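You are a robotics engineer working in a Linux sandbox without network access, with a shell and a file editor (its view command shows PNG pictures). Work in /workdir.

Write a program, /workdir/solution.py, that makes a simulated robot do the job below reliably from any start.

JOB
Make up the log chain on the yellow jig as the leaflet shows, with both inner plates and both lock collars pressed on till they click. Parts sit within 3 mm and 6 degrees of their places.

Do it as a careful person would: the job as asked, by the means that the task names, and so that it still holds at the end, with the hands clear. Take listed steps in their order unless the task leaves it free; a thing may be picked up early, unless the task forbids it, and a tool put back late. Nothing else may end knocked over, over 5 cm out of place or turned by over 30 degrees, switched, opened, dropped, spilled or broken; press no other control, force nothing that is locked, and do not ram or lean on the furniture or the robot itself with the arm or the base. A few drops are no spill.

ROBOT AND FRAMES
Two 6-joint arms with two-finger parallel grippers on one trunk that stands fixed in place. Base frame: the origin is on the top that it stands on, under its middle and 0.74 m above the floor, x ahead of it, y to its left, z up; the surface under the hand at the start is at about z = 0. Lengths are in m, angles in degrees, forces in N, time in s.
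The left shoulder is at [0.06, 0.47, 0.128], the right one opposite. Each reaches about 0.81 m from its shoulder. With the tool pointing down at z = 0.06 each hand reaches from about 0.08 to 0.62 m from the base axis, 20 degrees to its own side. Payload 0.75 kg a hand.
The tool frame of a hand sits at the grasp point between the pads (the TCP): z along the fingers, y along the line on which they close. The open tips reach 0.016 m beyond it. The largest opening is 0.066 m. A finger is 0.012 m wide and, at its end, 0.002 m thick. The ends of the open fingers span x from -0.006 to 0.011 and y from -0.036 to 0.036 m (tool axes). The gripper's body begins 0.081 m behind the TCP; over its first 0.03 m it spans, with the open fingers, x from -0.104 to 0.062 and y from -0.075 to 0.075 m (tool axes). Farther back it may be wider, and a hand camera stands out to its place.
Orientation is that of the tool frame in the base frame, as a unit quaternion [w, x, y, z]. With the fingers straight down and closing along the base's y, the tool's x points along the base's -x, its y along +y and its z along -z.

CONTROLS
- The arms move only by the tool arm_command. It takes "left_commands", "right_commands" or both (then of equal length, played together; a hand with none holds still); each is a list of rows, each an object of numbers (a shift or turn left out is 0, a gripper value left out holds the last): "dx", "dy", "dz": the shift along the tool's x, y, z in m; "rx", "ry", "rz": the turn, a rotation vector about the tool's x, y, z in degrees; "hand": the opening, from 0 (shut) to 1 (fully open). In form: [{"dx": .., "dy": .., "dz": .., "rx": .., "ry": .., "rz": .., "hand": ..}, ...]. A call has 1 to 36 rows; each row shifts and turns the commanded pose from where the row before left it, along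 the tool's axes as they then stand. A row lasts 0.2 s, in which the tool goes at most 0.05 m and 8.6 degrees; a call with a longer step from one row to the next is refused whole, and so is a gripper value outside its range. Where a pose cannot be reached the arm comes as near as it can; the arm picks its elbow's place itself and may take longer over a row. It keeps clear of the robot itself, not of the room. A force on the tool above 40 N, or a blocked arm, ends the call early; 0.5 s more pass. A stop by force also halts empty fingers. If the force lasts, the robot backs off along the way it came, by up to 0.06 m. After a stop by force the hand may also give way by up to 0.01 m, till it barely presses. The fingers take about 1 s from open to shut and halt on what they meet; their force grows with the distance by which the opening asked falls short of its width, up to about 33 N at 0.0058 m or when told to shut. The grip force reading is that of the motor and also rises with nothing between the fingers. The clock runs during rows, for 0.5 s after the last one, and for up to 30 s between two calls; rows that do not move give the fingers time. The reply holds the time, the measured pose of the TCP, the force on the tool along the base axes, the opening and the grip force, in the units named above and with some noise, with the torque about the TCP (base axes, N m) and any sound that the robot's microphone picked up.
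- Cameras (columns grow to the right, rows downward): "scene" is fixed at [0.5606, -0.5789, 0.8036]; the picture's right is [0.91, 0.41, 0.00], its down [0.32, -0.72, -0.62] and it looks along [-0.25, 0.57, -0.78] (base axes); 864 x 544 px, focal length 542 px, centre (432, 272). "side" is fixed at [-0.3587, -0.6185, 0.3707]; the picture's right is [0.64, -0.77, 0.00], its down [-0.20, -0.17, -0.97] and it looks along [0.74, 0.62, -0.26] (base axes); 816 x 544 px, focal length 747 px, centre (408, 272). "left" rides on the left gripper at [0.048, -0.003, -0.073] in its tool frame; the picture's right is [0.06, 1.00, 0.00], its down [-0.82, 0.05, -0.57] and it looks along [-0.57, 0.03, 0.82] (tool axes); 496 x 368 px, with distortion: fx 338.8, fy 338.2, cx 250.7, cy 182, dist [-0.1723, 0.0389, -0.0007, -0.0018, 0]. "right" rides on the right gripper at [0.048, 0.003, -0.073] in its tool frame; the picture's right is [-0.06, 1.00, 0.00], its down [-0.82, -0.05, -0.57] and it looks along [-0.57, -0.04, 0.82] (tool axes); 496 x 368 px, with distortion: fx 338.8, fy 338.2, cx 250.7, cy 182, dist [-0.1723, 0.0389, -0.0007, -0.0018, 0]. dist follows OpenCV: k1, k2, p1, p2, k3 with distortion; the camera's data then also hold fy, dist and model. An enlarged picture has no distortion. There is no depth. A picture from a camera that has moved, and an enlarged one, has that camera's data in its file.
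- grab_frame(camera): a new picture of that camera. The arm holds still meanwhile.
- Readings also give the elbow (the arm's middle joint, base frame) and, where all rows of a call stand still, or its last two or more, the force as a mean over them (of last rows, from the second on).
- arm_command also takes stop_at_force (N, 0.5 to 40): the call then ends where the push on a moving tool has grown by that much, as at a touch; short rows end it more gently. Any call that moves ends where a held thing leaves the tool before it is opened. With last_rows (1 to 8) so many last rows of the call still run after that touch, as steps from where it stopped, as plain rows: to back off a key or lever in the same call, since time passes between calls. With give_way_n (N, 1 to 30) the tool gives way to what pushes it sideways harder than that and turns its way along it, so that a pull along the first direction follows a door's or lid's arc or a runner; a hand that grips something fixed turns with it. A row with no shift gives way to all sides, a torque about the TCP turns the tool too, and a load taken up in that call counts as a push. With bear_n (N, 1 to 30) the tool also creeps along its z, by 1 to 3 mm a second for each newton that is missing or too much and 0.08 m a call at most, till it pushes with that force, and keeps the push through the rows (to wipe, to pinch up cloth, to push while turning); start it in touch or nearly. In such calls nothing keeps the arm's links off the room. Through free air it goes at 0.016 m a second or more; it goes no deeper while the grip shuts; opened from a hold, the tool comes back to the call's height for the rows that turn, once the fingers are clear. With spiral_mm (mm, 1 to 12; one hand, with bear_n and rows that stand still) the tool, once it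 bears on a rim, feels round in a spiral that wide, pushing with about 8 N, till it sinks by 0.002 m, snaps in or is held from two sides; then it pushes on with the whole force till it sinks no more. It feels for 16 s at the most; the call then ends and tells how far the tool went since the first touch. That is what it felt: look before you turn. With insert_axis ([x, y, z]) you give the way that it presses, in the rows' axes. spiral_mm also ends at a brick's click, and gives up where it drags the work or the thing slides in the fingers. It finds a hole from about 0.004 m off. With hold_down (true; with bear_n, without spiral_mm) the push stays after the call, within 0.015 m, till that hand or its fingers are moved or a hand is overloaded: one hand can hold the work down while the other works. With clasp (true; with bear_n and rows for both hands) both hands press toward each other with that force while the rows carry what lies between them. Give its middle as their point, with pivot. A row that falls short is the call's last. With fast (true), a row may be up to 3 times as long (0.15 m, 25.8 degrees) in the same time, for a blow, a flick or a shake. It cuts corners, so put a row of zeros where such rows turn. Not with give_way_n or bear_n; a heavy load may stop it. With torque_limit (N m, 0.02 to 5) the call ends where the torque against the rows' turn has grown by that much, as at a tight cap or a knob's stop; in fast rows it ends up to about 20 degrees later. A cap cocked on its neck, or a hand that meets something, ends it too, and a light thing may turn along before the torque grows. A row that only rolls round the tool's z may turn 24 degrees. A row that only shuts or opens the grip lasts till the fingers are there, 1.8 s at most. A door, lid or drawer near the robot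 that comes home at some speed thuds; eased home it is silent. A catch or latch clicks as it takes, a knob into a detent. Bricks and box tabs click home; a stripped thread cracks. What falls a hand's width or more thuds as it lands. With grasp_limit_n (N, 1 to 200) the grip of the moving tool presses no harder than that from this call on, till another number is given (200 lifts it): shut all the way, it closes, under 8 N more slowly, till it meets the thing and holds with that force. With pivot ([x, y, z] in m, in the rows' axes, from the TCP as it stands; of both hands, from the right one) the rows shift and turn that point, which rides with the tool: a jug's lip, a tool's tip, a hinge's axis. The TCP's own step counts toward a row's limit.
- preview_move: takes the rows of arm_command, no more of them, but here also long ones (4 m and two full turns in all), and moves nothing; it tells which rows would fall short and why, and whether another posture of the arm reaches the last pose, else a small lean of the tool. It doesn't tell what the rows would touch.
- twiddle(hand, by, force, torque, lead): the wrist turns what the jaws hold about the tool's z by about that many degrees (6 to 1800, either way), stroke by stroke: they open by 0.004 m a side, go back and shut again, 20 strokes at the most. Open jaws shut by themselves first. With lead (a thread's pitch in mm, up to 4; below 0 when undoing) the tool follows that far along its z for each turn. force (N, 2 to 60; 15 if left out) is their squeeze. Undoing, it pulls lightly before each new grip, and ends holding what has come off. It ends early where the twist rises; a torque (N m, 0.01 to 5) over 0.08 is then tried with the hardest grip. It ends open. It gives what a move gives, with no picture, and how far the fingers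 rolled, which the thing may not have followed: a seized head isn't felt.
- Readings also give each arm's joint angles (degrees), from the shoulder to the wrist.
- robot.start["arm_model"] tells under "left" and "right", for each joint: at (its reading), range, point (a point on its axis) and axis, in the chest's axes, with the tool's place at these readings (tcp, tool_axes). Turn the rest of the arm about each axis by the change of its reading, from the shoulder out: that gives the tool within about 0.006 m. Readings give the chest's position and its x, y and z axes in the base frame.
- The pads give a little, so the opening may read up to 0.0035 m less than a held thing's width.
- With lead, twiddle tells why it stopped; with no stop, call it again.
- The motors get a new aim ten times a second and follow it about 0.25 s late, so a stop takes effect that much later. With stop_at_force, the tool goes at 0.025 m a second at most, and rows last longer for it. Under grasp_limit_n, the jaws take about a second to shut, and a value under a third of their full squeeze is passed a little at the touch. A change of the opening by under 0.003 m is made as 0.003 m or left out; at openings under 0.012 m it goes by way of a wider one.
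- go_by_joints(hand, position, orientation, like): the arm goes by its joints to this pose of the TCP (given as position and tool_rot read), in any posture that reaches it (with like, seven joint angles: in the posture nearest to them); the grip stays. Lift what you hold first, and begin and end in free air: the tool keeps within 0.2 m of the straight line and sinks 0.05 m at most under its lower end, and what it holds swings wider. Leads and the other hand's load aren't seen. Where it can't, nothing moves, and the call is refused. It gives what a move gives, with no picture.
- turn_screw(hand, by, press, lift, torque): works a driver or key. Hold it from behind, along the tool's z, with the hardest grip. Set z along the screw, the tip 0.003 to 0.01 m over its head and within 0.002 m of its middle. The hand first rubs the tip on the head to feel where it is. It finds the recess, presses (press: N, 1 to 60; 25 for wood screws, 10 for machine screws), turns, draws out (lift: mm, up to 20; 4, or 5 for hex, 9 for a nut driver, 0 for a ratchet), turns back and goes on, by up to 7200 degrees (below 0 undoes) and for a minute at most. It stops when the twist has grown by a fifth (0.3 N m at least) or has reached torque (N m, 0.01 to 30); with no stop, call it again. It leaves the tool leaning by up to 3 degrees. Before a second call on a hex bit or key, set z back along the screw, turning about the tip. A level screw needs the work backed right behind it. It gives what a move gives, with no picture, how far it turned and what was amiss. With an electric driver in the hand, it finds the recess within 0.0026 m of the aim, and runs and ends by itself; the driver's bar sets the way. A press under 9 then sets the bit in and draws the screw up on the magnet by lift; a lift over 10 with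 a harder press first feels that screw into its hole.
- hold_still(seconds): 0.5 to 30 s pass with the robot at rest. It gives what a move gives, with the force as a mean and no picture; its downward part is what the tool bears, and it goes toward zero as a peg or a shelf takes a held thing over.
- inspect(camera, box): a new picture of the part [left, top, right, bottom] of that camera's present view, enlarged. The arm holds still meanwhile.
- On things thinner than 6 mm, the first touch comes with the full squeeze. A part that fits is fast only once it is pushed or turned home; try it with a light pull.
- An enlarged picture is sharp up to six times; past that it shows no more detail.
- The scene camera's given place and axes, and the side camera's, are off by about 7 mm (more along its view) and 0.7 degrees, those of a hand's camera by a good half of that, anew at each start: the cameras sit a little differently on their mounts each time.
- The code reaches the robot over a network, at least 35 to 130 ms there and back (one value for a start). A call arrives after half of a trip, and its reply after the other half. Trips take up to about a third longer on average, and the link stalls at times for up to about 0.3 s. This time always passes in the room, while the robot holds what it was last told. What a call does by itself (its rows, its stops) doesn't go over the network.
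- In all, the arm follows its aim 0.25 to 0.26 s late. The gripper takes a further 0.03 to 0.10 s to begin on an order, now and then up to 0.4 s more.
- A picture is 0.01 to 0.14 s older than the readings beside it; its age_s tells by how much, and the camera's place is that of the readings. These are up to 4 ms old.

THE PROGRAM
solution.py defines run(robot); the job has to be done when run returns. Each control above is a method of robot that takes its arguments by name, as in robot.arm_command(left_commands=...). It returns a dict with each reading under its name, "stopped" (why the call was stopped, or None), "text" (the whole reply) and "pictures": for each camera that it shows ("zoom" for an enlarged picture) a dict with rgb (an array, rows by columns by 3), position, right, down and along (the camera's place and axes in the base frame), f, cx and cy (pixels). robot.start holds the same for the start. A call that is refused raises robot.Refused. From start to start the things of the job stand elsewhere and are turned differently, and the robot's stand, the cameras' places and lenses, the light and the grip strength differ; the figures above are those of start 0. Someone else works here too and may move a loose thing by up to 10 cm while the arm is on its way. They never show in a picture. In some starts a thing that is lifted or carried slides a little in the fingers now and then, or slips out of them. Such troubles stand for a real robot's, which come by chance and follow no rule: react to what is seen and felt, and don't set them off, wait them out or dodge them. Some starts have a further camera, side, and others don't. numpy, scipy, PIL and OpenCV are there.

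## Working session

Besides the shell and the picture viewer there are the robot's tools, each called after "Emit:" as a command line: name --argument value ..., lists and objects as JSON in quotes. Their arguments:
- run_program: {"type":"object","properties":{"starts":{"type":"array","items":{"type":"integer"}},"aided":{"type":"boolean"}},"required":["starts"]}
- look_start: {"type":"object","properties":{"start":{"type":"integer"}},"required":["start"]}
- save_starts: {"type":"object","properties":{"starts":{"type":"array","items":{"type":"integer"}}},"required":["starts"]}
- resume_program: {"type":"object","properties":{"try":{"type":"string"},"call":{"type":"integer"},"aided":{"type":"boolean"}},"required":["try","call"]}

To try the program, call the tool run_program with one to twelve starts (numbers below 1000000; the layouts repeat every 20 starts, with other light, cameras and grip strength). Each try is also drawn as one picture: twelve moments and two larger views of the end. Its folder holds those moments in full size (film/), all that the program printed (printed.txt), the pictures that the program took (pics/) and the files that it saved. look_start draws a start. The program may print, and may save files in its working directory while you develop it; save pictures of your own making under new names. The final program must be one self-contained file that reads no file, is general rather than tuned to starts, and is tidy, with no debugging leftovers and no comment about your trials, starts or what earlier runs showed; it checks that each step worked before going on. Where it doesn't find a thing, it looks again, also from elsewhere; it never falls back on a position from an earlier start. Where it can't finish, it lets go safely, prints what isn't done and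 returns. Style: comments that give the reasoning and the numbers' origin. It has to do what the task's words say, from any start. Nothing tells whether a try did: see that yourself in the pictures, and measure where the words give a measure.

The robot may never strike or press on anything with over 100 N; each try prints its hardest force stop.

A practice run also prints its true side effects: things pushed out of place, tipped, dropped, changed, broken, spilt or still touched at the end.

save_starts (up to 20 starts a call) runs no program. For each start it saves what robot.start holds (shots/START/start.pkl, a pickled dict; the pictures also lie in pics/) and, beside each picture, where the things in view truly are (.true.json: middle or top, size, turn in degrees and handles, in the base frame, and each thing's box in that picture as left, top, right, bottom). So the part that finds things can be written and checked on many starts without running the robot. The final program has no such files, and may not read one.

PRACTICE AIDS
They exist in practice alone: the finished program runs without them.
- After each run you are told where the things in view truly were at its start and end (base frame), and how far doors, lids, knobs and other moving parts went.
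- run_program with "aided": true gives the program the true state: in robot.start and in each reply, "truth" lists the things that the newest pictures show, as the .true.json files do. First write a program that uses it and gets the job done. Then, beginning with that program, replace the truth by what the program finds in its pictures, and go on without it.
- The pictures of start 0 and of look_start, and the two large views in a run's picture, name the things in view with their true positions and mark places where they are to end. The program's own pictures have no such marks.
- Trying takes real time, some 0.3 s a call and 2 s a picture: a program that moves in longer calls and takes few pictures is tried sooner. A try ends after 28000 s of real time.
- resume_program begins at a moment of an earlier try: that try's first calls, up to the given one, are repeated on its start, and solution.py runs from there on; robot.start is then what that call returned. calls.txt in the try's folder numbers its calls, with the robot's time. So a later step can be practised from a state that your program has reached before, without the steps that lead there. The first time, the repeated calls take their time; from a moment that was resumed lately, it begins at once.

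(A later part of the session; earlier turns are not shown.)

```bash
cd /workdir && ls && cat mk.sh mkfinal.sh && wc -l src/*.py && diff -r src old/src_027 && echo same
```

```text
dev
mk.sh
mkfinal.sh
old
pics
runs
shots
solution.py
src
start0
tmp
#!/bin/bash
cd /workdir; cat src/*.py dev/harness.py "$@" > solution.py; python3 -c "import solution"; rm -rf __pycache__
#!/bin/bash
cd /workdir; cat src/*.py | grep -v '# DEBUG' > solution.py; python3 -c "import solution"; rm -rf __pycache__
    95 src/a_geom.py
   431 src/b_vision.py
    62 src/c_kin.py
   193 src/d_parts.py
   392 src/e_arm.py
   237 src/f_find.py
   272 src/g_bench.py
   279 src/h_plan.py
   378 src/i_job.py
  2339 total
same
```

```bash
cd /workdir && cat src/i_job.py
```

```text
PATIENCE = 20                            # setbacks in a row before the job is given up
OVER_PINS = JIG_TOP + PIN_TOP + 8


class Job:
    """Takes the parts one by one and fits them, looking before and after each move."""

    def __init__(self, bench):
        self.bench = bench
        self.last_seen = {}                  # by kind, where a part was that has gone missing
        self.fumbles = 0                     # grips in a row that have failed

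    def fill(self, slots):
        patience, shaken = PATIENCE, False
        while slots:
            count = len(slots)
            try:
                if shaken:
                    shaken = False
                    self.recover()
                self.advance(slots)
            except Setback as trouble:
                print(f"{slots[0].kind.name}: {trouble}")
                patience, shaken = patience - (3 if isinstance(trouble, Lost) else 1), True
                if patience <= 0:
                    raise
            if len(slots) < count:
                patience = PATIENCE

    def advance(self, slots):
        """Press a part home, bring one into its slot, or lay one where it can be taken better."""
        for slot in slots:
            if slot.unpressed:
                self.press(slot)
                return slots.remove(slot)
        if slots[0].kind is BUSH_LINK and sum(slot.descents for slot in slots) >= 4:
            # The pin link lies loose in its pocket, and a link that snags on it can lift it on to a rib.
            self.bench.loose += self.bench.chain
            self.bench.chain.clear()
            return slots.clear()
        arm = next((arm for arm in self.bench.arms if arm.held), None) or self.fetch(slots)
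        if arm.held.kind is not slots[0].kind:
            return self.lay_down(arm, best_spot(self.bench, arm, [], self.bench.parts(slots[0].kind)))
        placing = best_placing(arm, arm.in_hand, arm.hold, slots, self.bench.room())
        if placing and placing.cost < RELAY + 1 + arm.held.relays and arm.misfits < 2:
            arm.misfits += 1
            self.put(arm, placing.slot, placing.spin)
            if not placing.slot.unpressed:
                slots.remove(placing.slot)
        else:
            self.lay_down(arm, best_spot(self.bench, arm, slots))

    def recover(self):
        """Note what has been dropped, and bring the hand up over the chain's pins."""
        for arm in self.bench.arms:
            if arm.has_dropped():
                self.last_seen[arm.held.kind], arm.held = arm.tool()[:3, 3], None
                arm.set_gap(arm.hold.width + RELEASE)
            if not arm.parked and lowest(arm.bodies()) < OVER_PINS:
                arm.rise(OVER_PINS - lowest(arm.bodies()))

    # ---- taking

    def fetch(self, slots):
        """Take up a part for one of the slots, or one that is in the way: on the jig, or hemming those in."""
        bench, kind = self.bench, slots[0].kind
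        while bench.missing(kind):
            bench.search(kind, self.last_seen.get(kind, bench.jig.pose[:3, 3]))
        parts = [part for part in bench.parts(kind) if self.on_the_jig(part)] or bench.parts(kind)
        if strays := [part for part in bench.loose if part.kind is not kind and part.score > 1 and self.on_the_jig(part)]:
            parts, slots = strays[:1], []
        grip = best_grip(bench, bench.arms, parts, slots)
        if not grip:
            grip, slots = self.grip_on_blocker(parts, slots), []
        if not grip or self.fumbles >= 3:
            self.draw_out(grip.part if grip else min(parts, key=lambda part: part.relays))
            raise Setback("it can't be taken where it lies")
        arm, part = grip.arm, grip.part
        self.last_seen[part.kind] = part.middle
        bench.look_closely(part, arm, arm.joints(grip.tool))
        for _ in range(3):
            grip = best_grip(bench, [arm], [part], slots)
            if not grip:
                raise Setback("no grip is free after all")
            height = self.clear_height(grip.tool, grip.gap, bench.room())
            bench.go(arm, arm.reachable(lifted(grip.tool, height + RUN_UP / 2)), grip.gap)
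            arm.settle(lifted(grip.tool, height), [PINCH], 1.1, tries=3)
            if (tool := self.last_look(grip)) is not None:
                self.pick(grip._replace(tool=tool), height)
                return arm
        raise Setback("it looks different each time")

    def on_the_jig(self, part):
        return part.middle[2] > JIG_TOP and self.bench.jig.distance([part.middle * (1, 1, 0)], 5) < 5

    def grip_on_blocker(self, parts, slots):
        """The best grip on a part without which one of these could be taken."""
        bench, grips = self.bench, []
        for other, part in itertools.product(bench.loose, parts):
            if other is not part and apart(other.middle, part.middle) < 150 and best_grip(bench, bench.arms, [part], slots, but=[other]):
                grips.append(best_grip(bench, bench.arms, [other], []))
        return min(filter(None, grips), key=lambda grip: grip.cost, default=None)

    def draw_out(self, part):
        """Move a part over the table with the fingertips, unless a close look shows that it can be taken."""
        bench = self.bench
        bench.look_closely(part)
        if self.fumbles < 3 and best_grip(bench, bench.arms, [part], []):
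            return
        self.fumbles, part.relays = 0, part.relays + 1
        _, arm, tool, gap, shift = best_draw(bench, part)
        height = self.clear_height(tool, gap, bench.room())
        bench.go(arm, arm.reachable(lifted(tool, height + RUN_UP / 2)), gap)
        arm.settle(lifted(tool, height), [PINCH], 1.1, tries=3)
        arm.lower(lifted(tool, height), tool)
        part.pose = pose(shift) @ part.pose
        self.last_seen[part.kind] = part.middle
        arm.wipe(shift, height + 20)
        bench.look_closely(part, arm)

    def clear_height(self, tool, gap, room):
        """From how high over a pose the hand has room for its run-up."""
        clearances = [room.clearance(hand_at(lifted(tool, height), gap), 11) for height in range(6, 90, 6)]
        return 12 + 6 * max((i for i, clearance in enumerate(clearances) if clearance < clearances[-1] - 1), default=0)

    def last_look(self, grip):
        """See the part between the open fingers, as it may have been moved meanwhile. Returns the grip's
        corrected pose, or None if this nearer view shows it lying otherwise and a new grip is needed."""
        bench, part = self.bench, grip.part
        view = grip.arm.look(np.vstack([part.placed(part.shape.corners), box_round(part.middle, 24)]))
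        planned, scene = part.pose, bench.standing() + bench.loose
        fit([view], scene, {part: sureness([2, 2, 0.5], [0.5, 0.5, 2])}, [part], (16, 8, 4))
        shifted, support = part.pose, view.support(part, scene)[0]
        if support < 0.6:
            # The picture before has told its distance worst, so it is sought along that line of sight.
            starts = [(support + 0.1, shifted)]
            for distance in (-8, -4, 4, 8):
                part.pose = pose(part.sight * distance) @ planned
                fit([view], scene, {part: sureness(2, 3)}, [part], (16, 8, 4))
                starts.append((view.support(part, scene)[0], part.pose))
            part.pose = max(starts, key=lambda start: start[0])[1]
            part.come_to_rest(view, scene)
            if view.support(part, scene)[0] > max(support + 0.15, 0.5):
                return None
        part.pose = shifted
        if support < 0.3:
            bench.loose.remove(part)
            raise Setback("it isn't between the fingers")
        return pose(part.placed(grip.hold.top) - carry(planned, grip.hold.top)) @ grip.tool

    def pick(self, grip, height):
        bench, (_, arm, part, hold, tool, gap) = self.bench, grip
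        if arm.miss(lifted(tool, height), [PINCH]) > 1.5:
            arm.settle(lifted(tool, height), [PINCH], 1.1, tries=3)
        part.failed_grips.append(pose(-part.middle) @ tool)
        self.fumbles += 1
        # On a thin part the tips are sent 1 mm deeper, to be sure that they touch what it lies on. Where
        # the part slopes, the lower finger lands early; the arm's spring takes it down as it closes.
        early = max(0, -fingertip_height(tool, gap + 2 * TIP_THICKNESS))
        short = arm.lower(lifted(tool, height), lifted(tool, early / 2 - (hold.height < 6))) - early / 2
        if short > 3 and fingertip_height(inverse(part.pose @ hold.pose) @ arm.tool(), hold.width) > -2.5:
            raise Setback(f"the fingers landed on something, {short:.0f} mm too high")
        arm.set_gap(0)
        if not -4.5 < arm.gap - hold.width < 1.5:
            width = arm.gap
            arm.set_gap(gap)
            raise Setback(f"the fingers closed to {width:.0f} mm")
        in_hand = inverse(arm.tool()) @ part.pose
        arm.held, arm.hold, arm.in_hand = part, hold, pose(-Y * carry(in_hand, hold.top)[1]) @ in_hand
        arm.misfits = self.fumbles = 0
        bench.loose.remove(part)
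        arm.rise(max(height + 6, OVER_PINS - lowest([part]) if self.on_the_jig(part) else 0))
        if not self.check_hand(arm, arm.look(carry(arm.tool() @ arm.in_hand, part.shape.corners)), fresh=True):
            arm.lower(arm.tool(), lifted(tool, 1))
            self.let_go(arm, height)
            raise Setback("it isn't to be made out in the fingers")
        part.failed_grips.clear()

    def check_hand(self, arm, view, fresh=False):
        """Fit the held part, which may have slid or swung in the fingers, and say whether it is made out. Over
        the chain other edges lie near its own, so after the first fit a new pose has to be clearly the better."""
        if arm.has_dropped():
            raise Setback("it slipped out of the fingers")
        tool, found = arm.tool(), arm.bodies()[-1]
        best = -1 if fresh else view.support(found, [])[0] + 0.04
        slides = [pose(shift) for shift in ((0, 0, 0), (2.5, 0, 0), (-2.5, 0, 0), (0, 0, 3), (0, 0, 6), (5, 0, 0), (-5, 0, 0))]
        turns = [(0, y, z) for y in range(-32, 33, 8) for z in (range(-18, 19, 6) if arm.held.kind.period else (0,))]
        turns += [(x, 0, 0) for x in (8, -8, 18, -18, 30, -30)]
        swings = [pose(PINCH, np.array(angles) * DEG) @ pose(-PINCH) for angles in sorted(turns, key=np.linalg.norm)]
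        for change in slides + swings:
            held = Body(arm.held.shape, tool @ change @ arm.in_hand)
            fit([view], [held], {held: sureness(2, 3)}, reaches=(24, 12, 6, 4))
            support = view.support(held, [])[0]
            if support > best + 0.05:
                best, found = support, held
            if best > 0.55:
                break
        self.held_rating = best  # DEBUG
        # True fits rate 0.45 to 0.85, chance ones on what lies behind the part under 0.4.
        if best < 0.42:
            return False
        arm.in_hand = inverse(tool) @ found.pose
        view.blinds.append(found)
        return True

    # ---- putting

    def check_chain(self, view):
        """Fit the camera to the jig and the parts on it. Returns the pose that takes
        the bench's coordinates to where the arm's readings have things here."""
        bench, read = self.bench, view.pose
        fit([view], [bench.jig, *bench.chain], {view: sureness(1.5, 0.25), **{part: level_sureness(0.5, 0.5) for part in bench.chain}},
            reaches=(16, 8, 4))
        return read @ inverse(view.pose)

    def sight(self, arm, slot, spin):
        """The tool's pose that seats the held part, from one picture of both."""
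        seat = slot.seat()
        view = arm.look(np.vstack([carry(arm.tool() @ arm.in_hand, slot.kind.shape.corners),
                                   box_round(seat[:3, 3], slot.kind.radius + 22)]))
        if not self.check_hand(arm, view):
            raise Setback("it isn't to be made out in the fingers")
        return self.check_chain(view) @ slot.seat() @ spin @ inverse(arm.in_hand)

    def put(self, arm, slot, spin):
        part, arm.clicked = arm.held, False
        try:
            self.insert(arm, slot, spin)
            self.let_go(arm, slot.entry + 8)
        except Setback:
            # What slips out of the fingers over its place may well have fallen into it.
            if not arm.has_dropped() or apart(arm.bodies()[-1].pose[:3, 3], slot.seat()[:3, 3]) > 15:
                raise
            self.recover()
        waits = slot.pressed and not arm.clicked
        self.verify(arm, part, slot, lifted(slot.seat(), CATCH * waits))
        slot.unpressed = part if waits else None

    def insert(self, arm, slot, spin):
        bench, part = self.bench, arm.held
        goal, seat = slot.seat() @ spin @ inverse(arm.in_hand), slot.seat()[2, 3]
        wait, shaft = slot.rims[0] + 3 - seat, slot.entry + 2 - slot.rims[0]
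        holes = part.kind.holes
        bench.go(arm, arm.reachable(lifted(goal, wait + shaft + RUN_UP / 2)))
        arm.settle(lifted(goal, wait + shaft), carry(arm.in_hand, holes), 1, tries=1)
        goal = self.sight(arm, slot, spin)
        for attempt in range(5):
            aimed = goal
            arm.settle(lifted(aimed, wait), carry(arm.in_hand, holes), slot.play / 3, 4, shaft)
            goal = self.sight(arm, slot, spin)
            if arm.miss(lifted(goal, wait), carry(arm.in_hand, holes)) < slot.play * (0.45 + 0.2 * attempt):
                break
        else:
            raise Setback("it can't be held over its place")
        aimed = lifted(aimed, goal[2, 3] - aimed[2, 3])
        drop = max(0, slot.floor - fingertip_height(aimed, arm.hold.width))
        # It is tried 5 mm past each rim before it goes on, so a snag is met with a few newtons only.
        height, slot.descents = wait, slot.descents + 1
        for rim in slot.rims:
            if rim - 5 - seat > drop + 2:
                start, height = height, rim - 5 - seat
                if self.work_down(arm, lifted(aimed, start), lifted(aimed, height), 1) and part.kind.period:
                    # A long part gives way by swinging in the fingers, so only a picture tells if it is on.
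                    self.check_hand(arm, arm.look(arm.bodies()[-1].placed(part.shape.corners)))
                    if arm.bodies()[-1].placed(holes)[:, 2].max() > rim - 3:
                        raise Setback("one end has caught on a rim")
        # On a rim it would stand 4 mm high, at a push fit's catch 1 mm.
        self.work_down(arm, lifted(aimed, height), lifted(aimed, drop), 2.5)

    def work_down(self, arm, start, goal, slack):
        """Lower the part, and wiggle it if it stops more than `slack` short. Returns whether it did."""
        snagged = arm.lower(start, goal) > slack
        for radius in (3, 4.5):
            if arm.short_of(goal) > slack:
                arm.wiggle(goal, radius)
        if arm.short_of(goal) > slack:
            raise Setback(f"it stops {arm.short_of(goal):.0f} mm short")
        return snagged

    def press(self, slot):
        """Push a part home with the fingertips on its top: held by its sides, it would slide
        in the fingers at about the force that the click takes (20 N)."""
        bench, part = self.bench, slot.unpressed
        if len(slot.failed_presses) >= 3:
            bench.chain.remove(part)
            bench.loose.append(part)
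            slot.unpressed, slot.failed_presses = None, []
            raise Setback("it has to be put on anew")
        arm, planned = best_press(bench, slot)
        slot.failed_presses.append(planned)
        height, in_slot = max(6, OVER_PINS - fingertip_height(planned, PRESSING_GAP)), inverse(slot.seat()) @ planned
        bench.go(arm, arm.reachable(lifted(planned, height + RUN_UP / 2)), PRESSING_GAP)
        arm.settle(lifted(planned, height), [PINCH], 1, tries=1)
        goal = self.check_chain(arm.look(box_round(part.middle, part.kind.radius + 22))) @ slot.seat() @ in_slot
        arm.settle(lifted(goal, 6), [PINCH], 0.8, shaft=height - 6)
        arm.clicked = False
        arm.lower(lifted(goal, 6), goal)
        arm.press(goal)
        if not arm.clicked:
            # One hole may be resting on its bush's rim.
            arm.wiggle(goal, 3, 6)
            arm.press(goal)
        arm.rise(height + 6)
        if not arm.clicked:
            raise Setback("it doesn't click")
        part.pose = levelled(part.pose, slot.seat()[2, 3])

    def let_go(self, arm, height):
        arm.set_gap(arm.hold.width + RELEASE)
        arm.held = None
        arm.rise(max(15, height - fingertip_height(arm.tool(), arm.gap)))

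    def verify(self, arm, part, slot, place):
        """See that the part lies in its place. If it doesn't, it is a loose part again."""
        bench, scene = self.bench, self.bench.standing()
        self.last_seen[part.kind] = place[:3, 3]
        part.pose = place
        bench.loose.append(part)
        view = bench.close_view(arm, part.middle, part.kind.radius + 35, arm.q)
        view.blinds.append(part)
        self.check_chain(view)
        view.blinds.pop()
        best = part.find_over(view, scene, slot.snags())
        found = part.pose
        self.verdict = best, six(inverse(place) @ found)  # DEBUG
        if best < 0.42:
            bench.loose.remove(part)
            raise Setback("it isn't in its place")
        # One picture tells the height to about 2 mm; what has caught on a rim lies 4 mm high or more.
        level = levelled(found, place[2, 3], view.eye)
        aside = np.linalg.norm(carry(level, part.kind.holes) - carry(place, part.kind.holes), axis=1).max()
        if found[2, 3] - place[2, 3] > 3 or aside > slot.aside or lean_of(found) > slot.aslant:
            raise Setback("it hasn't gone home")
        part.pose = level
        bench.loose.remove(part)
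        bench.chain.append(part)

    def lay_down(self, arm, tool):
        bench, part = self.bench, arm.held
        height = max(20, self.clear_height(tool, arm.gap + RELEASE, bench.room()))
        bench.go(arm, arm.reachable(lifted(tool, height + RUN_UP / 2)))
        arm.settle(lifted(tool, height), [PINCH], 1.5, tries=2)
        arm.lower(lifted(tool, height), lifted(tool, -0.5))
        part.pose = levelled(arm.tool() @ arm.in_hand, 0)
        part.relays += 1
        self.let_go(arm, height)
        bench.loose.append(part)

    def withdraw(self):
        """Lay down whatever is still held and draw both hands back."""
        for arm in self.bench.arms:
            for _ in range(3):
                try:
                    self.recover()
                    if arm.held:
                        self.lay_down(arm, best_spot(self.bench, arm, []))
                    self.bench.park(arm)
                    break
                except Setback as trouble:
                    print(f"{arm.side} hand: {trouble}")


def run(robot):
    bench = Bench(robot)
    job, undone = Job(bench), PARTS
    try:
        bench.survey()
        for slots in leaflet_steps(bench):
            undone = PARTS[PARTS.index(slots[0].kind):]
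            job.fill(slots)
        undone = ()
    except (Setback, robot.Refused) as trouble:
        print(f"Giving up: {trouble}. Not done: {', '.join(kind.name for kind in undone)}.")
    job.withdraw()
    if not undone:
        print("The chain is made up; both inner plates and both collars have clicked.")
```

```bash
cd /workdir && cat src/a_geom.py src/b_vision.py
```

```text
import contextlib
import functools
import itertools
import math
from collections import namedtuple

import cv2
import numpy as np
from scipy.linalg import block_diag
from scipy.spatial import ConvexHull

# Lengths are in mm and angles in radians throughout; the robot's metres and
# degrees are converted where they come in and go out. A pose is a 4x4 matrix.
DEG = math.pi / 180
X, Y, Z = np.eye(3)
DOWN = np.diag([-1.0, 1, -1])            # the tool pointing down, its camera on the robot's side


def turn(vector):
    return cv2.Rodrigues(np.asarray(vector, float))[0]


def turn_of(matrix):
    """The rotation vector of a matrix (Rodrigues rounds tiny turns to zero)."""
    sine = np.array([matrix[2, 1] - matrix[1, 2], matrix[0, 2] - matrix[2, 0],
                     matrix[1, 0] - matrix[0, 1]]) / 2
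    if np.linalg.norm(sine) < 1e-3 and np.trace(matrix[:3, :3]) > 0:
        return sine
    return cv2.Rodrigues(np.ascontiguousarray(matrix[:3, :3]))[0].ravel()


def pose(shift=(0, 0, 0), rotation=(0, 0, 0)):
    """A pose from a shift and a rotation (a matrix or a rotation vector)."""
    result = np.eye(4)
    rotation = np.asarray(rotation, float)
    result[:3, :3] = rotation if rotation.ndim == 2 else turn(rotation)
    result[:3, 3] = shift
    return result


def inverse(t):
    return pose(-t[:3, :3].T @ t[:3, 3], t[:3, :3].T)


def carry(t, points):
    return np.asarray(points, float) @ t[:3, :3].T + t[:3, 3]


def six(t):
    """Shift and rotation vector of a pose, as one vector."""
    return np.r_[t[:3, 3], turn_of(t)]


def unit(v):
    return v / np.maximum(np.linalg.norm(v, axis=-1, keepdims=True), 1e-12)


def heading(v):
    return math.atan2(v[1], v[0])


def nearest_rotation(matrix):
    u, _, v = np.linalg.svd(matrix)
    return u @ v


def quaternion_matrix(q):
    w, v = q[0], np.asarray(q[1:], float)
    return turn(unit(v) * 2 * math.atan2(np.linalg.norm(v), w))


def lifted(t, height):
    return pose(Z * height) @ t


def levelled(t, z, eye=None):
    """A pose made level and brought to a height: straight, or along the line to an eye."""
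    ray = Z if eye is None else eye - t[:3, 3]
    return pose(t[:3, 3] + ray * (z - t[2, 3]) / ray[2], Z * heading(t[:3, 0]))


def apart(a, b):
    """The distance between two points as seen from above."""
    return math.hypot(a[0] - b[0], a[1] - b[1])


def box_round(point, reach):
    return point + reach * np.array(list(itertools.product((-1, 1), (-1, 1), (0,))))


def lean_of(t):
    """How far a frame's z axis is from the vertical, pointing up or down."""
    return math.acos(min(1, abs(t[2, 2])))


class Shape:
    """A rigid thing in its own frame: convex solids with upright round holes
    (to tell what hides what) and the edges that a picture shows of it."""

    def __init__(self):
        self.solids, self.tubes = [], []
        self.points, self.tangents = np.empty((0, 3)), np.empty((0, 3))
        self.corners = np.empty((0, 3))

    def solid(self, corners, holes=()):
        planes = np.unique(ConvexHull(corners).equations.round(4), axis=0)
        middle = corners.mean(axis=0)
        self.solids.append((planes, holes, corners, middle, np.linalg.norm(corners - middle, axis=1).max()))
        self.corners = np.vstack([self.corners, corners])
        self.reach = np.linalg.norm(self.corners, axis=1).max()
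        return self

    def edge(self, line):
        """Sample a polyline about every mm; short ones more densely."""
        line = np.asarray(line, float)
        steps = np.diff(line, axis=0)
        run = np.r_[0, np.cumsum(np.linalg.norm(steps, axis=1))]
        count = max(round(run[-1]), min(48, round(3 * run[-1])))
        at = (np.arange(count) + 0.5) / count * run[-1]
        i = np.searchsorted(run, at) - 1
        self.points = np.vstack([self.points, line[i] + unit(steps[i]) * (at - run[i])[:, None]])
        self.tangents = np.vstack([self.tangents, unit(steps[i])])
        return self

    def loop(self, outline, z):
        return self.edge(raised(np.vstack([outline, outline[:1]]), z))

    def slab(self, outline, bottom, top, holes=()):
        self.solid(np.vstack([raised(outline, bottom), raised(outline, top)]), holes)
        for z in (bottom, top):
            self.loop(outline, z)
            for x, y, radius in holes:
                self.loop(circle(x, y, radius), z)
        return self

    def turned(self, x, radius, bottom, top, bevel, foot_bevel=0, bore=0, bore_bevel=0):
        """A pin or ring round the upright line through (x, 0)."""
        rims = [(radius, bottom + foot_bevel), (radius, top - bevel), (radius - bevel, top)]
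        self.solid(np.vstack([raised(circle(x, 0, r, 20), z) for r, z in rims]), [(x, 0, bore)] if bore else ())
        if bore:
            rims += [(bore + bore_bevel, top), (bore, top - bore_bevel), (bore, bottom + bore_bevel)]
        for r, z in rims:
            self.loop(circle(x, 0, r), z)
        self.tubes.append((x, radius, bottom + foot_bevel, top - bevel))
        return self

    def cloud(self):
        """Points over the shape, for judging clearance: corners, edges and the flanks of round pieces."""
        flanks = [raised(circle(x, 0, radius, 8), z) for x, radius, bottom, top in self.tubes
                  for z in np.arange(bottom, top, 6)]
        points = np.vstack([self.corners, self.points, *flanks])
        return points[np.unique((points // 3).astype(int), axis=0, return_index=True)[1]]

    def edges_from(self, eye):
        """Edge points and tangents, with the flanks of round pieces as seen from the eye."""
        points, tangents = [self.points], [self.tangents]
        for x, radius, bottom, top in self.tubes:
            away = eye[:2] - (x, 0)
            spread = math.acos(min(1, radius / max(np.linalg.norm(away), 1e-6)))
            heights = np.linspace(bottom, top, 26)[1:-1] if top - bottom > 5 else np.empty(0)
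            for angle in (heading(away) - spread, heading(away) + spread):
                points.append(np.outer(heights, Z) + (x + radius * math.cos(angle), radius * math.sin(angle), 0))
                tangents.append(np.tile(Z, (len(heights), 1)))
        return np.vstack(points), np.vstack(tangents)

    def hides(self, points, eye, margin=-0.08):
        """Which of the lines from the points to the eye pass through the shape.
        The solids are taken a hair smaller, so that none hides its own edges."""
        hidden = np.zeros(len(points), bool)
        rays = eye - points
        for planes, holes, _, middle, radius in self.solids:
            share = np.clip(np.sum((middle - points) * rays, axis=1) / np.sum(rays * rays, axis=1), 0, 1)
            near = np.flatnonzero(~hidden & (np.linalg.norm(points + share[:, None] * rays - middle, axis=1)
                                             < radius + max(margin, 0)))
            if not len(near):
                continue
            height = points[near] @ planes[:, :3].T + planes[:, 3] - margin
            slope = rays[near] @ planes[:, :3].T
            slope[np.abs(slope) < 1e-9] = 1e-9
            crossing = -height / slope
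            enter = np.maximum(np.where(slope < 0, crossing, 0).max(axis=1), 0)
            leave = np.minimum(np.where(slope > 0, crossing, 1).min(axis=1), 1)
            hit = enter < leave
            for x, y, bore in holes:
                ends = [np.linalg.norm(points[near, :2] + t[:, None] * rays[near, :2] - (x, y), axis=1)
                        for t in (enter, leave)]
                hit &= np.maximum(*ends) > bore - margin
            hidden[near[hit]] = True
        return hidden


def circle(x, y, radius, sides=48):
    angles = np.arange(sides) * 2 * math.pi / sides
    return np.c_[x + radius * np.cos(angles), y + radius * np.sin(angles)]


def rectangle(x0, x1, y0, y1):
    return np.array([[x0, y0], [x1, y0], [x1, y1], [x0, y1]], float)


def stadium(half_pitch, radius, sides=10):
    angles = np.linspace(-math.pi / 2, math.pi / 2, sides + 1)
    end = np.c_[half_pitch + radius * np.cos(angles), radius * np.sin(angles)]
    return np.vstack([end, -end])


def raised(outline, z):
    return np.c_[outline, np.full(len(outline), float(z))]


def sureness(shift, degrees):
    """The information matrix of a pose with these standard deviations."""
    return np.diag(1 / np.r_[np.ones(3) * shift, np.ones(3) * degrees * DEG] ** 2)


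def level_sureness(shift, degrees):
    """The same for a thing that can only slide and turn on what it lies on."""
    return sureness([shift, shift, 0.01], [0.01, 0.01, degrees])


class Body:
    """A shape at a pose."""

    def __init__(self, shape, at):
        self.shape, self.pose = shape, at

    def hides(self, points, eye, **how):
        back = inverse(self.pose)
        return self.shape.hides(carry(back, points), carry(back, eye), **how)

    def may_hide(self, other, eye):
        """Whether the balls round the two bodies overlap as seen from the eye."""
        rays = [body.pose[:3, 3] - eye for body in (self, other)]
        spread = sum(math.asin(min(1, body.shape.reach / np.linalg.norm(ray))) for body, ray in zip((self, other), rays))
        return spread > 90 * DEG or unit(rays[0]) @ unit(rays[1]) > math.cos(spread)

    def placed(self, points):
        return carry(self.pose, points)

    def distance(self, points, enough):
        """How far the nearest of the points is from the body (a little too low near its corners)."""
        local = carry(inverse(self.pose), points)
        return min((planes[:, :3] @ local.T + planes[:, 3:]).max(axis=0).min(initial=enough)
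                   for planes, *_ in self.shape.solids)


class Room:
    """The bodies that a hand has to keep clear of."""

    def __init__(self, bodies):
        self.cloud = np.vstack([np.empty((0, 3)), *(body.placed(body.shape.cloud) for body in bodies)])
        self.planes, boxes = [], []
        for body in bodies:
            for planes, _, corners, *_ in body.shape.solids:
                self.planes.append(planes @ inverse(body.pose))
                boxes.append([body.placed(corners).min(axis=0), body.placed(corners).max(axis=0)])
        self.boxes = np.reshape(boxes, (-1, 2, 3))

    def clearance(self, bodies, enough=20, floor=0.0):
        """What doesn't rise above the floor is left out: the fingertips may come down on that."""
        least = enough
        for body in bodies:
            points = body.placed(body.shape.cloud)
            low, high = points.min(axis=0) - max(least, 1), points.max(axis=0) + max(least, 1)
            low[2] = max(low[2], floor + 1.2)
            near = np.all((self.boxes[:, 0] < high) & (self.boxes[:, 1] > low), axis=1)
            for planes in itertools.compress(self.planes, near):
                least = min(least, (planes[:, :3] @ points.T + planes[:, 3:]).max(axis=0).min())
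            if near.any():
                least = body.distance(self.cloud[np.all((self.cloud < high) & (self.cloud > low), axis=1)], least)
        return least


def lowest(bodies):
    return min(body.placed(body.shape.corners)[:, 2].min() for body in bodies)


class View:
    """An undistorted picture and the pose of its camera (x right, y down, z along)."""

    def __init__(self, picture, at, table=None):
        self.rgb, self.pose = picture["rgb"], at
        self.table = table                   # the table's colour in this camera
        # Pixel centres lie at half numbers in the camera's data, at whole ones in the array.
        self.f, self.centre = picture["f"], np.array([picture["cx"], picture["cy"]]) - 0.5
        self.size = np.array(self.rgb.shape[1::-1])
        smooth = cv2.GaussianBlur(self.rgb.astype(np.float32), (0, 0), 0.7)
        self.gx = cv2.Sobel(smooth, cv2.CV_32F, 1, 0, scale=1 / 8)
        self.gy = cv2.Sobel(smooth, cv2.CV_32F, 0, 1, scale=1 / 8)
        # Most of a picture is flat, so the median gradient measures its grain.
        self.grain = max(float(np.median(np.linalg.norm(self.gx[::3, ::3], axis=2))), 0.5)
        self.blinds = []                     # bodies that only hide: the fingers
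        self.claimed = np.zeros(self.rgb.shape[:2], np.float32)      # edges that are accounted for
        self.blurred = {}

    @property
    def eye(self):
        return self.pose[:3, 3]

    def project(self, points):
        local = carry(inverse(self.pose), points)
        return local[..., :2] / np.maximum(local[..., 2:], 1) * self.f + self.centre

    def rays(self, pixels):
        flat = (np.asarray(pixels, float) - self.centre) / self.f
        return np.concatenate([flat, np.ones_like(flat[..., :1])], axis=-1) @ self.pose[:3, :3].T

    def on_level(self, pixels, z):
        rays = self.rays(pixels)
        return self.eye + rays * ((z - self.pose[2, 3]) / rays[..., 2:])

    def from_above(self, corner, size, z, step=1.0):
        """The picture laid on a level: an array indexed [x, y] from that corner on,
        and which of it the camera sees past the fingers."""
        first = carry(inverse(self.pose), [*corner, z])
        local = (first + step * np.arange(size[0])[:, None, None] * self.pose[0, :3]).astype(np.float32) \
            + (step * np.arange(size[1])[:, None] * self.pose[1, :3]).astype(np.float32)
        pixels = local[..., :2] / np.maximum(local[..., 2:], 1) * np.float32(self.f) + self.centre.astype(np.float32)
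        free = np.ones(self.rgb.shape[:2], np.uint8)
        for blind in self.blinds:
            for _, _, corners, *_ in blind.shape.solids:
                outline = cv2.convexHull(self.project(blind.placed(corners)).astype(np.int32))
                cv2.polylines(cv2.fillConvexPoly(free, outline, 0), [outline], True, 0, 5)
        if step not in self.blurred:
            fineness = step * self.f / np.linalg.norm(self.eye - self.on_level(self.centre, 0))
            self.blurred[step] = cv2.GaussianBlur(self.rgb, (0, 0), max(0.6, 0.5 * fineness)).astype(np.float32)
        return (cv2.remap(self.blurred[step], pixels, None, cv2.INTER_LINEAR, borderMode=cv2.BORDER_REPLICATE),
                cv2.remap(free, pixels, None, cv2.INTER_NEAREST) > 0)

    def footprint(self, area, margin=0):
        """The rectangle of an area that a hand's camera sees, without the far and slanting part."""
        corners = self.on_level(np.array([[0, 0], [1, 0], [1, 0.7], [0, 0.7]]) * self.size, 0)[:, :2]
        return np.clip([corners.min(axis=0) - margin, corners.max(axis=0) + margin], *area)

    def table_colour(self, area):
        image, seen = self.from_above(area[0], ((area[1] - area[0]) / 5).astype(int), 0, 5)
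        return np.median(image[seen], axis=0)

    def holds(self, pixels, border=3):
        return np.all((pixels > border) & (pixels < self.size - 1 - border), axis=-1)

    def visible_edges(self, body, scene, spacing=5):
        """Points of the body's edges that the camera can see, about so many pixels
        apart: in the body's frame, in the picture, their normals there, and what
        share they are of those that it would see with nothing in the way."""
        eye = self.eye
        own_eye = carry(inverse(body.pose), eye)
        points, tangents = body.shape.edges_from(own_eye)
        every = max(1, round(spacing * np.linalg.norm(own_eye) / self.f))
        points, tangents = points[::every], tangents[::every]
        facing = ~body.shape.hides(points, own_eye)
        world = body.placed(points)
        pixels = self.project(world)
        seen = np.flatnonzero(facing & self.holds(pixels))
        for other in scene:
            if other is not body and other.may_hide(body, eye):
                seen = seen[~other.hides(world[seen], eye)]
        for blind in self.blinds:
            seen = seen[~blind.hides(world[seen], eye, margin=0.6)]
        along = unit(self.project(carry(body.pose, points[seen] + 0.1 * tangents[seen])) - pixels[seen])
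        return points[seen], pixels[seen], along[:, ::-1] * (1, -1), len(seen) / max(facing.sum(), 1)

    def contrast(self, pixels, normals, reach):
        """How steeply the colour changes across an edge, in units of the grain,
        at each half pixel along its normal."""
        offsets = np.arange(-2 * reach, 2 * reach + 1) / 2
        along = normals[:, ::-1] * (-1, 1)
        line = pixels[:, None] + offsets[:, None] * normals[:, None]
        gx = gy = 0
        for shift in (-2, 0, 2):
            where = (line + shift * along[:, None]).astype(np.float32)
            gx = gx + cv2.remap(self.gx, where, None, cv2.INTER_CUBIC) / 3
            gy = gy + cv2.remap(self.gy, where, None, cv2.INTER_CUBIC) / 3
        across, lengthwise = (np.linalg.norm(gx * d[:, None, :1] + gy * d[:, None, 1:], axis=2)
                              for d in (normals, along))
        return offsets, across / self.grain, lengthwise / self.grain

    def edge_candidates(self, pixels, normals, reach):
        """For each point the four likeliest edges along its normal: offset and weight."""
        offsets, across, lengthwise = self.contrast(pixels, normals, reach)
        before, peak, after = across[:, :-2], across[:, 1:-1], across[:, 2:]
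        found = (peak > before) & (peak >= after)
        where = offsets[1:-1] + 0.25 * (after - before) / np.maximum(2 * peak - before - after, 1e-6) * found
        # An edge counts half at 2.5 grains, and less if it runs across the model's.
        strength = np.maximum(peak - 1.5 * lengthwise[:, 1:-1], 0) * found
        weight = strength ** 3 / (strength ** 3 + 2.5 ** 3)
        best = np.argsort(-weight * np.exp(-(where / reach) ** 2), axis=1)[:, :4]
        return np.take_along_axis(where, best, 1), np.take_along_axis(weight, best, 1)

    def support(self, body, scene):
        """The share of the body's visible edges that the picture shows, and the share that is visible."""
        _, pixels, normals, visible = self.visible_edges(body, scene)
        if len(pixels) < 8:
            return 0.0, 0.0
        where, weight = self.edge_candidates(pixels, normals, 3)
        hits = np.max(weight * np.exp(-0.5 * (where / 0.9) ** 2), axis=1)
        claimed = self.claimed[tuple(np.round(pixels).astype(int).T[::-1])]
        hits *= claimed == 0
        # The four directions count about alike, so long straight sides can't outvote the rest.
        directions = np.round(np.arctan2(*normals.T) / (45 * DEG)).astype(int) % 4
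        counts = np.bincount(directions, np.where(claimed, claimed, 1), 4) + len(hits) / 100
        return float(np.average(np.bincount(directions, hits, 4) / counts, weights=counts ** 0.3)), visible

    def claim(self, body, scene, weight=1.0):
        """Put the body's edges down to it. They speak for nothing else, and against it with this weight."""
        for x, y in np.round(self.visible_edges(body, scene, 1)[1]).astype(int).tolist():
            cv2.circle(self.claimed, (x, y), 2, weight, -1)

    def tinted(self, rgb, tint):
        """Which of these colours have the tint: ranges of red over green and of green
        over blue, as logarithms and taken against the table, which undoes the colour cast."""
        chroma = -np.diff(np.log(rgb + 8.0) - np.log(self.table + 8.0))
        return np.all((chroma > np.array(tint)[:, 0]) & (chroma < np.array(tint)[:, 1]), axis=-1) | (rgb[..., 1] > 245)

    def colours(self, points):
        return cv2.remap(self.rgb, self.project(points).astype(np.float32)[None], None, cv2.INTER_LINEAR)[0]


def fit(views, scene, free, used=None, reaches=(8, 3)):
    """Move what is free until the edges of the bodies in `used` (default: the
    scene) lie on the pictures'. `free` maps a body, or a view for its camera,
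    to the information matrix of its present pose. Returns the information
    that the pictures alone gave, six rows for each of `free` in turn."""
    start = {thing: thing.pose.copy() for thing in free}
    columns = {thing: slice(6 * i, 6 * i + 6) for i, thing in enumerate(free)}
    prior = block_diag(*free.values())
    gained = np.zeros_like(prior)
    for reach in reaches:
        found = []
        for view, body in itertools.product(views, scene if used is None else used):
            points, pixels, normals, _ = view.visible_edges(body, scene)
            if not len(points):
                continue
            to_camera = inverse(view.pose) @ body.pose
            local = carry(to_camera, points)
            pull = np.c_[normals, -np.sum(normals * local[:, :2], axis=1) / local[:, 2]] * view.f / local[:, 2:]
            slope = np.zeros((len(points), len(prior)))
            if view in free:
                slope[:, columns[view]] = -np.c_[pull, np.cross(local, pull)]
            if body in free:
                own = pull @ to_camera[:3, :3]
                slope[:, columns[body]] = np.c_[own, np.cross(points, own)]
            found.append((slope, *view.edge_candidates(pixels, normals, reach)))
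        if not found:
            break
        slope, where, weight = map(np.vstack, zip(*found))
        drift = np.concatenate([six(inverse(start[thing]) @ thing.pose) for thing in free])
        step = np.zeros(len(prior))
        # Each point is shared out among its candidates, ever more narrowly.
        for width in np.geomspace(reach / 2, max(0.6, reach / 8), 12):
            share = weight * np.exp(-0.5 * ((where - (slope @ step)[:, None]) / width) ** 2)
            share /= share.sum(axis=1, keepdims=True) + 0.25
            # Neighbouring points err together, so each counts as good to twice the width.
            share /= (2 * width) ** 2
            gained = slope.T @ (slope * share.sum(axis=1)[:, None])
            step = np.linalg.solve(gained + prior, slope.T @ np.sum(share * where, axis=1) - prior @ drift)
        for thing in free:
            thing.pose = thing.pose @ pose(step[columns[thing]][:3], step[columns[thing]][3:])
    return gained


class Sweep:
    """A search for shapes over a rectangle of the table, on a grid of the given step."""

    def __init__(self, view, area, step, margin):
        self.view, self.step, self.margin = view, step, math.ceil(margin / step)
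        self.corner = area[0]
        self.size = np.ceil((area[1] - area[0]) / step).astype(int) + 1
        self.middle = np.r_[area.mean(axis=0), 0]
        self.fields = {}

    def field(self, z):
        """The picture's edges laid on a level, as complex numbers of at most unit size
        at twice their normal's angle: those along a model's edge add up, others cancel."""
        if z not in self.fields:
            image, seen = self.view.from_above(self.corner - self.margin * self.step,
                                               self.size + 2 * self.margin, z, self.step)
            slopes = cv2.Sobel(image, cv2.CV_32F, 0, 1) + 1j * cv2.Sobel(image, cv2.CV_32F, 1, 0)
            field = np.einsum("ijk,ijk->ij", slopes, slopes)
            # An edge counts half where it is three times as steep as the wood's usual grain.
            usual = np.median(np.abs(field[seen][::3])) if seen.any() else 0
            self.fields[z] = (field / (np.abs(field) + 9 * usual + 10) * seen).astype(np.complex64)
        return self.fields[z]

    def match(self, kind, stance):
        """At each place of the grid, the share of the kind's edges that the picture shows."""
        shape = kind.shape
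        eye = self.view.eye - self.middle
        points, tangents = shape.edges_from(carry(inverse(stance), eye))
        every = max(1, len(points) // 100)
        points, tangents = points[::every], tangents[::every]
        seen = ~shape.hides(points, carry(inverse(stance), eye))
        points, tangents = carry(stance, points[seen]), tangents[seen] @ stance[:3, :3].T
        # Points slide along their line of sight on to a few levels.
        rays = (eye - points) / (eye - points)[:, 2:]
        levels = np.round(points[:, 2] / (4 * self.step)) * 4 * self.step
        cells = np.round((points + rays * (levels - points[:, 2])[:, None])[:, :2] / self.step).astype(int)
        along = unit((tangents - rays * tangents[:, 2:])[:, :2])
        weights = -(along @ (1, -1j)).astype(np.complex64) ** 2
        total = np.zeros(self.size, np.complex64)
        # With their mean taken off, the wood's parallel lines score nothing; nor would a rail's.
        weights -= weights.mean() * bool(kind.holds)
        for z, (i, j), weight in zip(levels, np.clip(cells + self.margin, 0, 2 * self.margin), weights):
            total += self.field(z)[i:i + self.size[0], j:j + self.size[1]] * weight
        return total.real / len(points)

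    def candidates(self, kind, stances, count, jig):
        """The poses of the best matches that lie apart. Only over the jig can a thing lie higher than on it."""
        scores, which = np.zeros(self.size, np.float32), np.zeros(self.size, int)
        cells = self.corner + self.step * np.stack(np.indices(self.size), axis=-1)
        over_jig = np.all(np.abs((cells - jig.pose[:2, 3]) @ jig.pose[:2, :2]) < jig.shape.corners[:, :2].max(axis=0) + 10, axis=-1)
        for i, stance in enumerate(stances):
            match = self.match(kind, stance) * (over_jig | (lowest([Body(kind.shape, stance)]) < 14))
            which[match > scores] = i
            scores = np.maximum(scores, match)
        if kind.tint:
            image, _ = self.view.from_above(self.corner, self.size, 8, self.step)
            near = cv2.blur(self.view.tinted(image, kind.tint).astype(np.float32), (int(2 * kind.radius / self.step),) * 2)
            scores *= np.minimum(near / 0.12, 1)
        for _ in range(count):
            i, j = np.unravel_index(scores.argmax(), scores.shape)
            if scores[i, j] < 0.2:
                return
            yield pose([*cells[i, j], 0]) @ stances[which[i, j]]
            scores[max(i - 5, 0):i + 6, max(j - 5, 0):j + 6] = 0
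```

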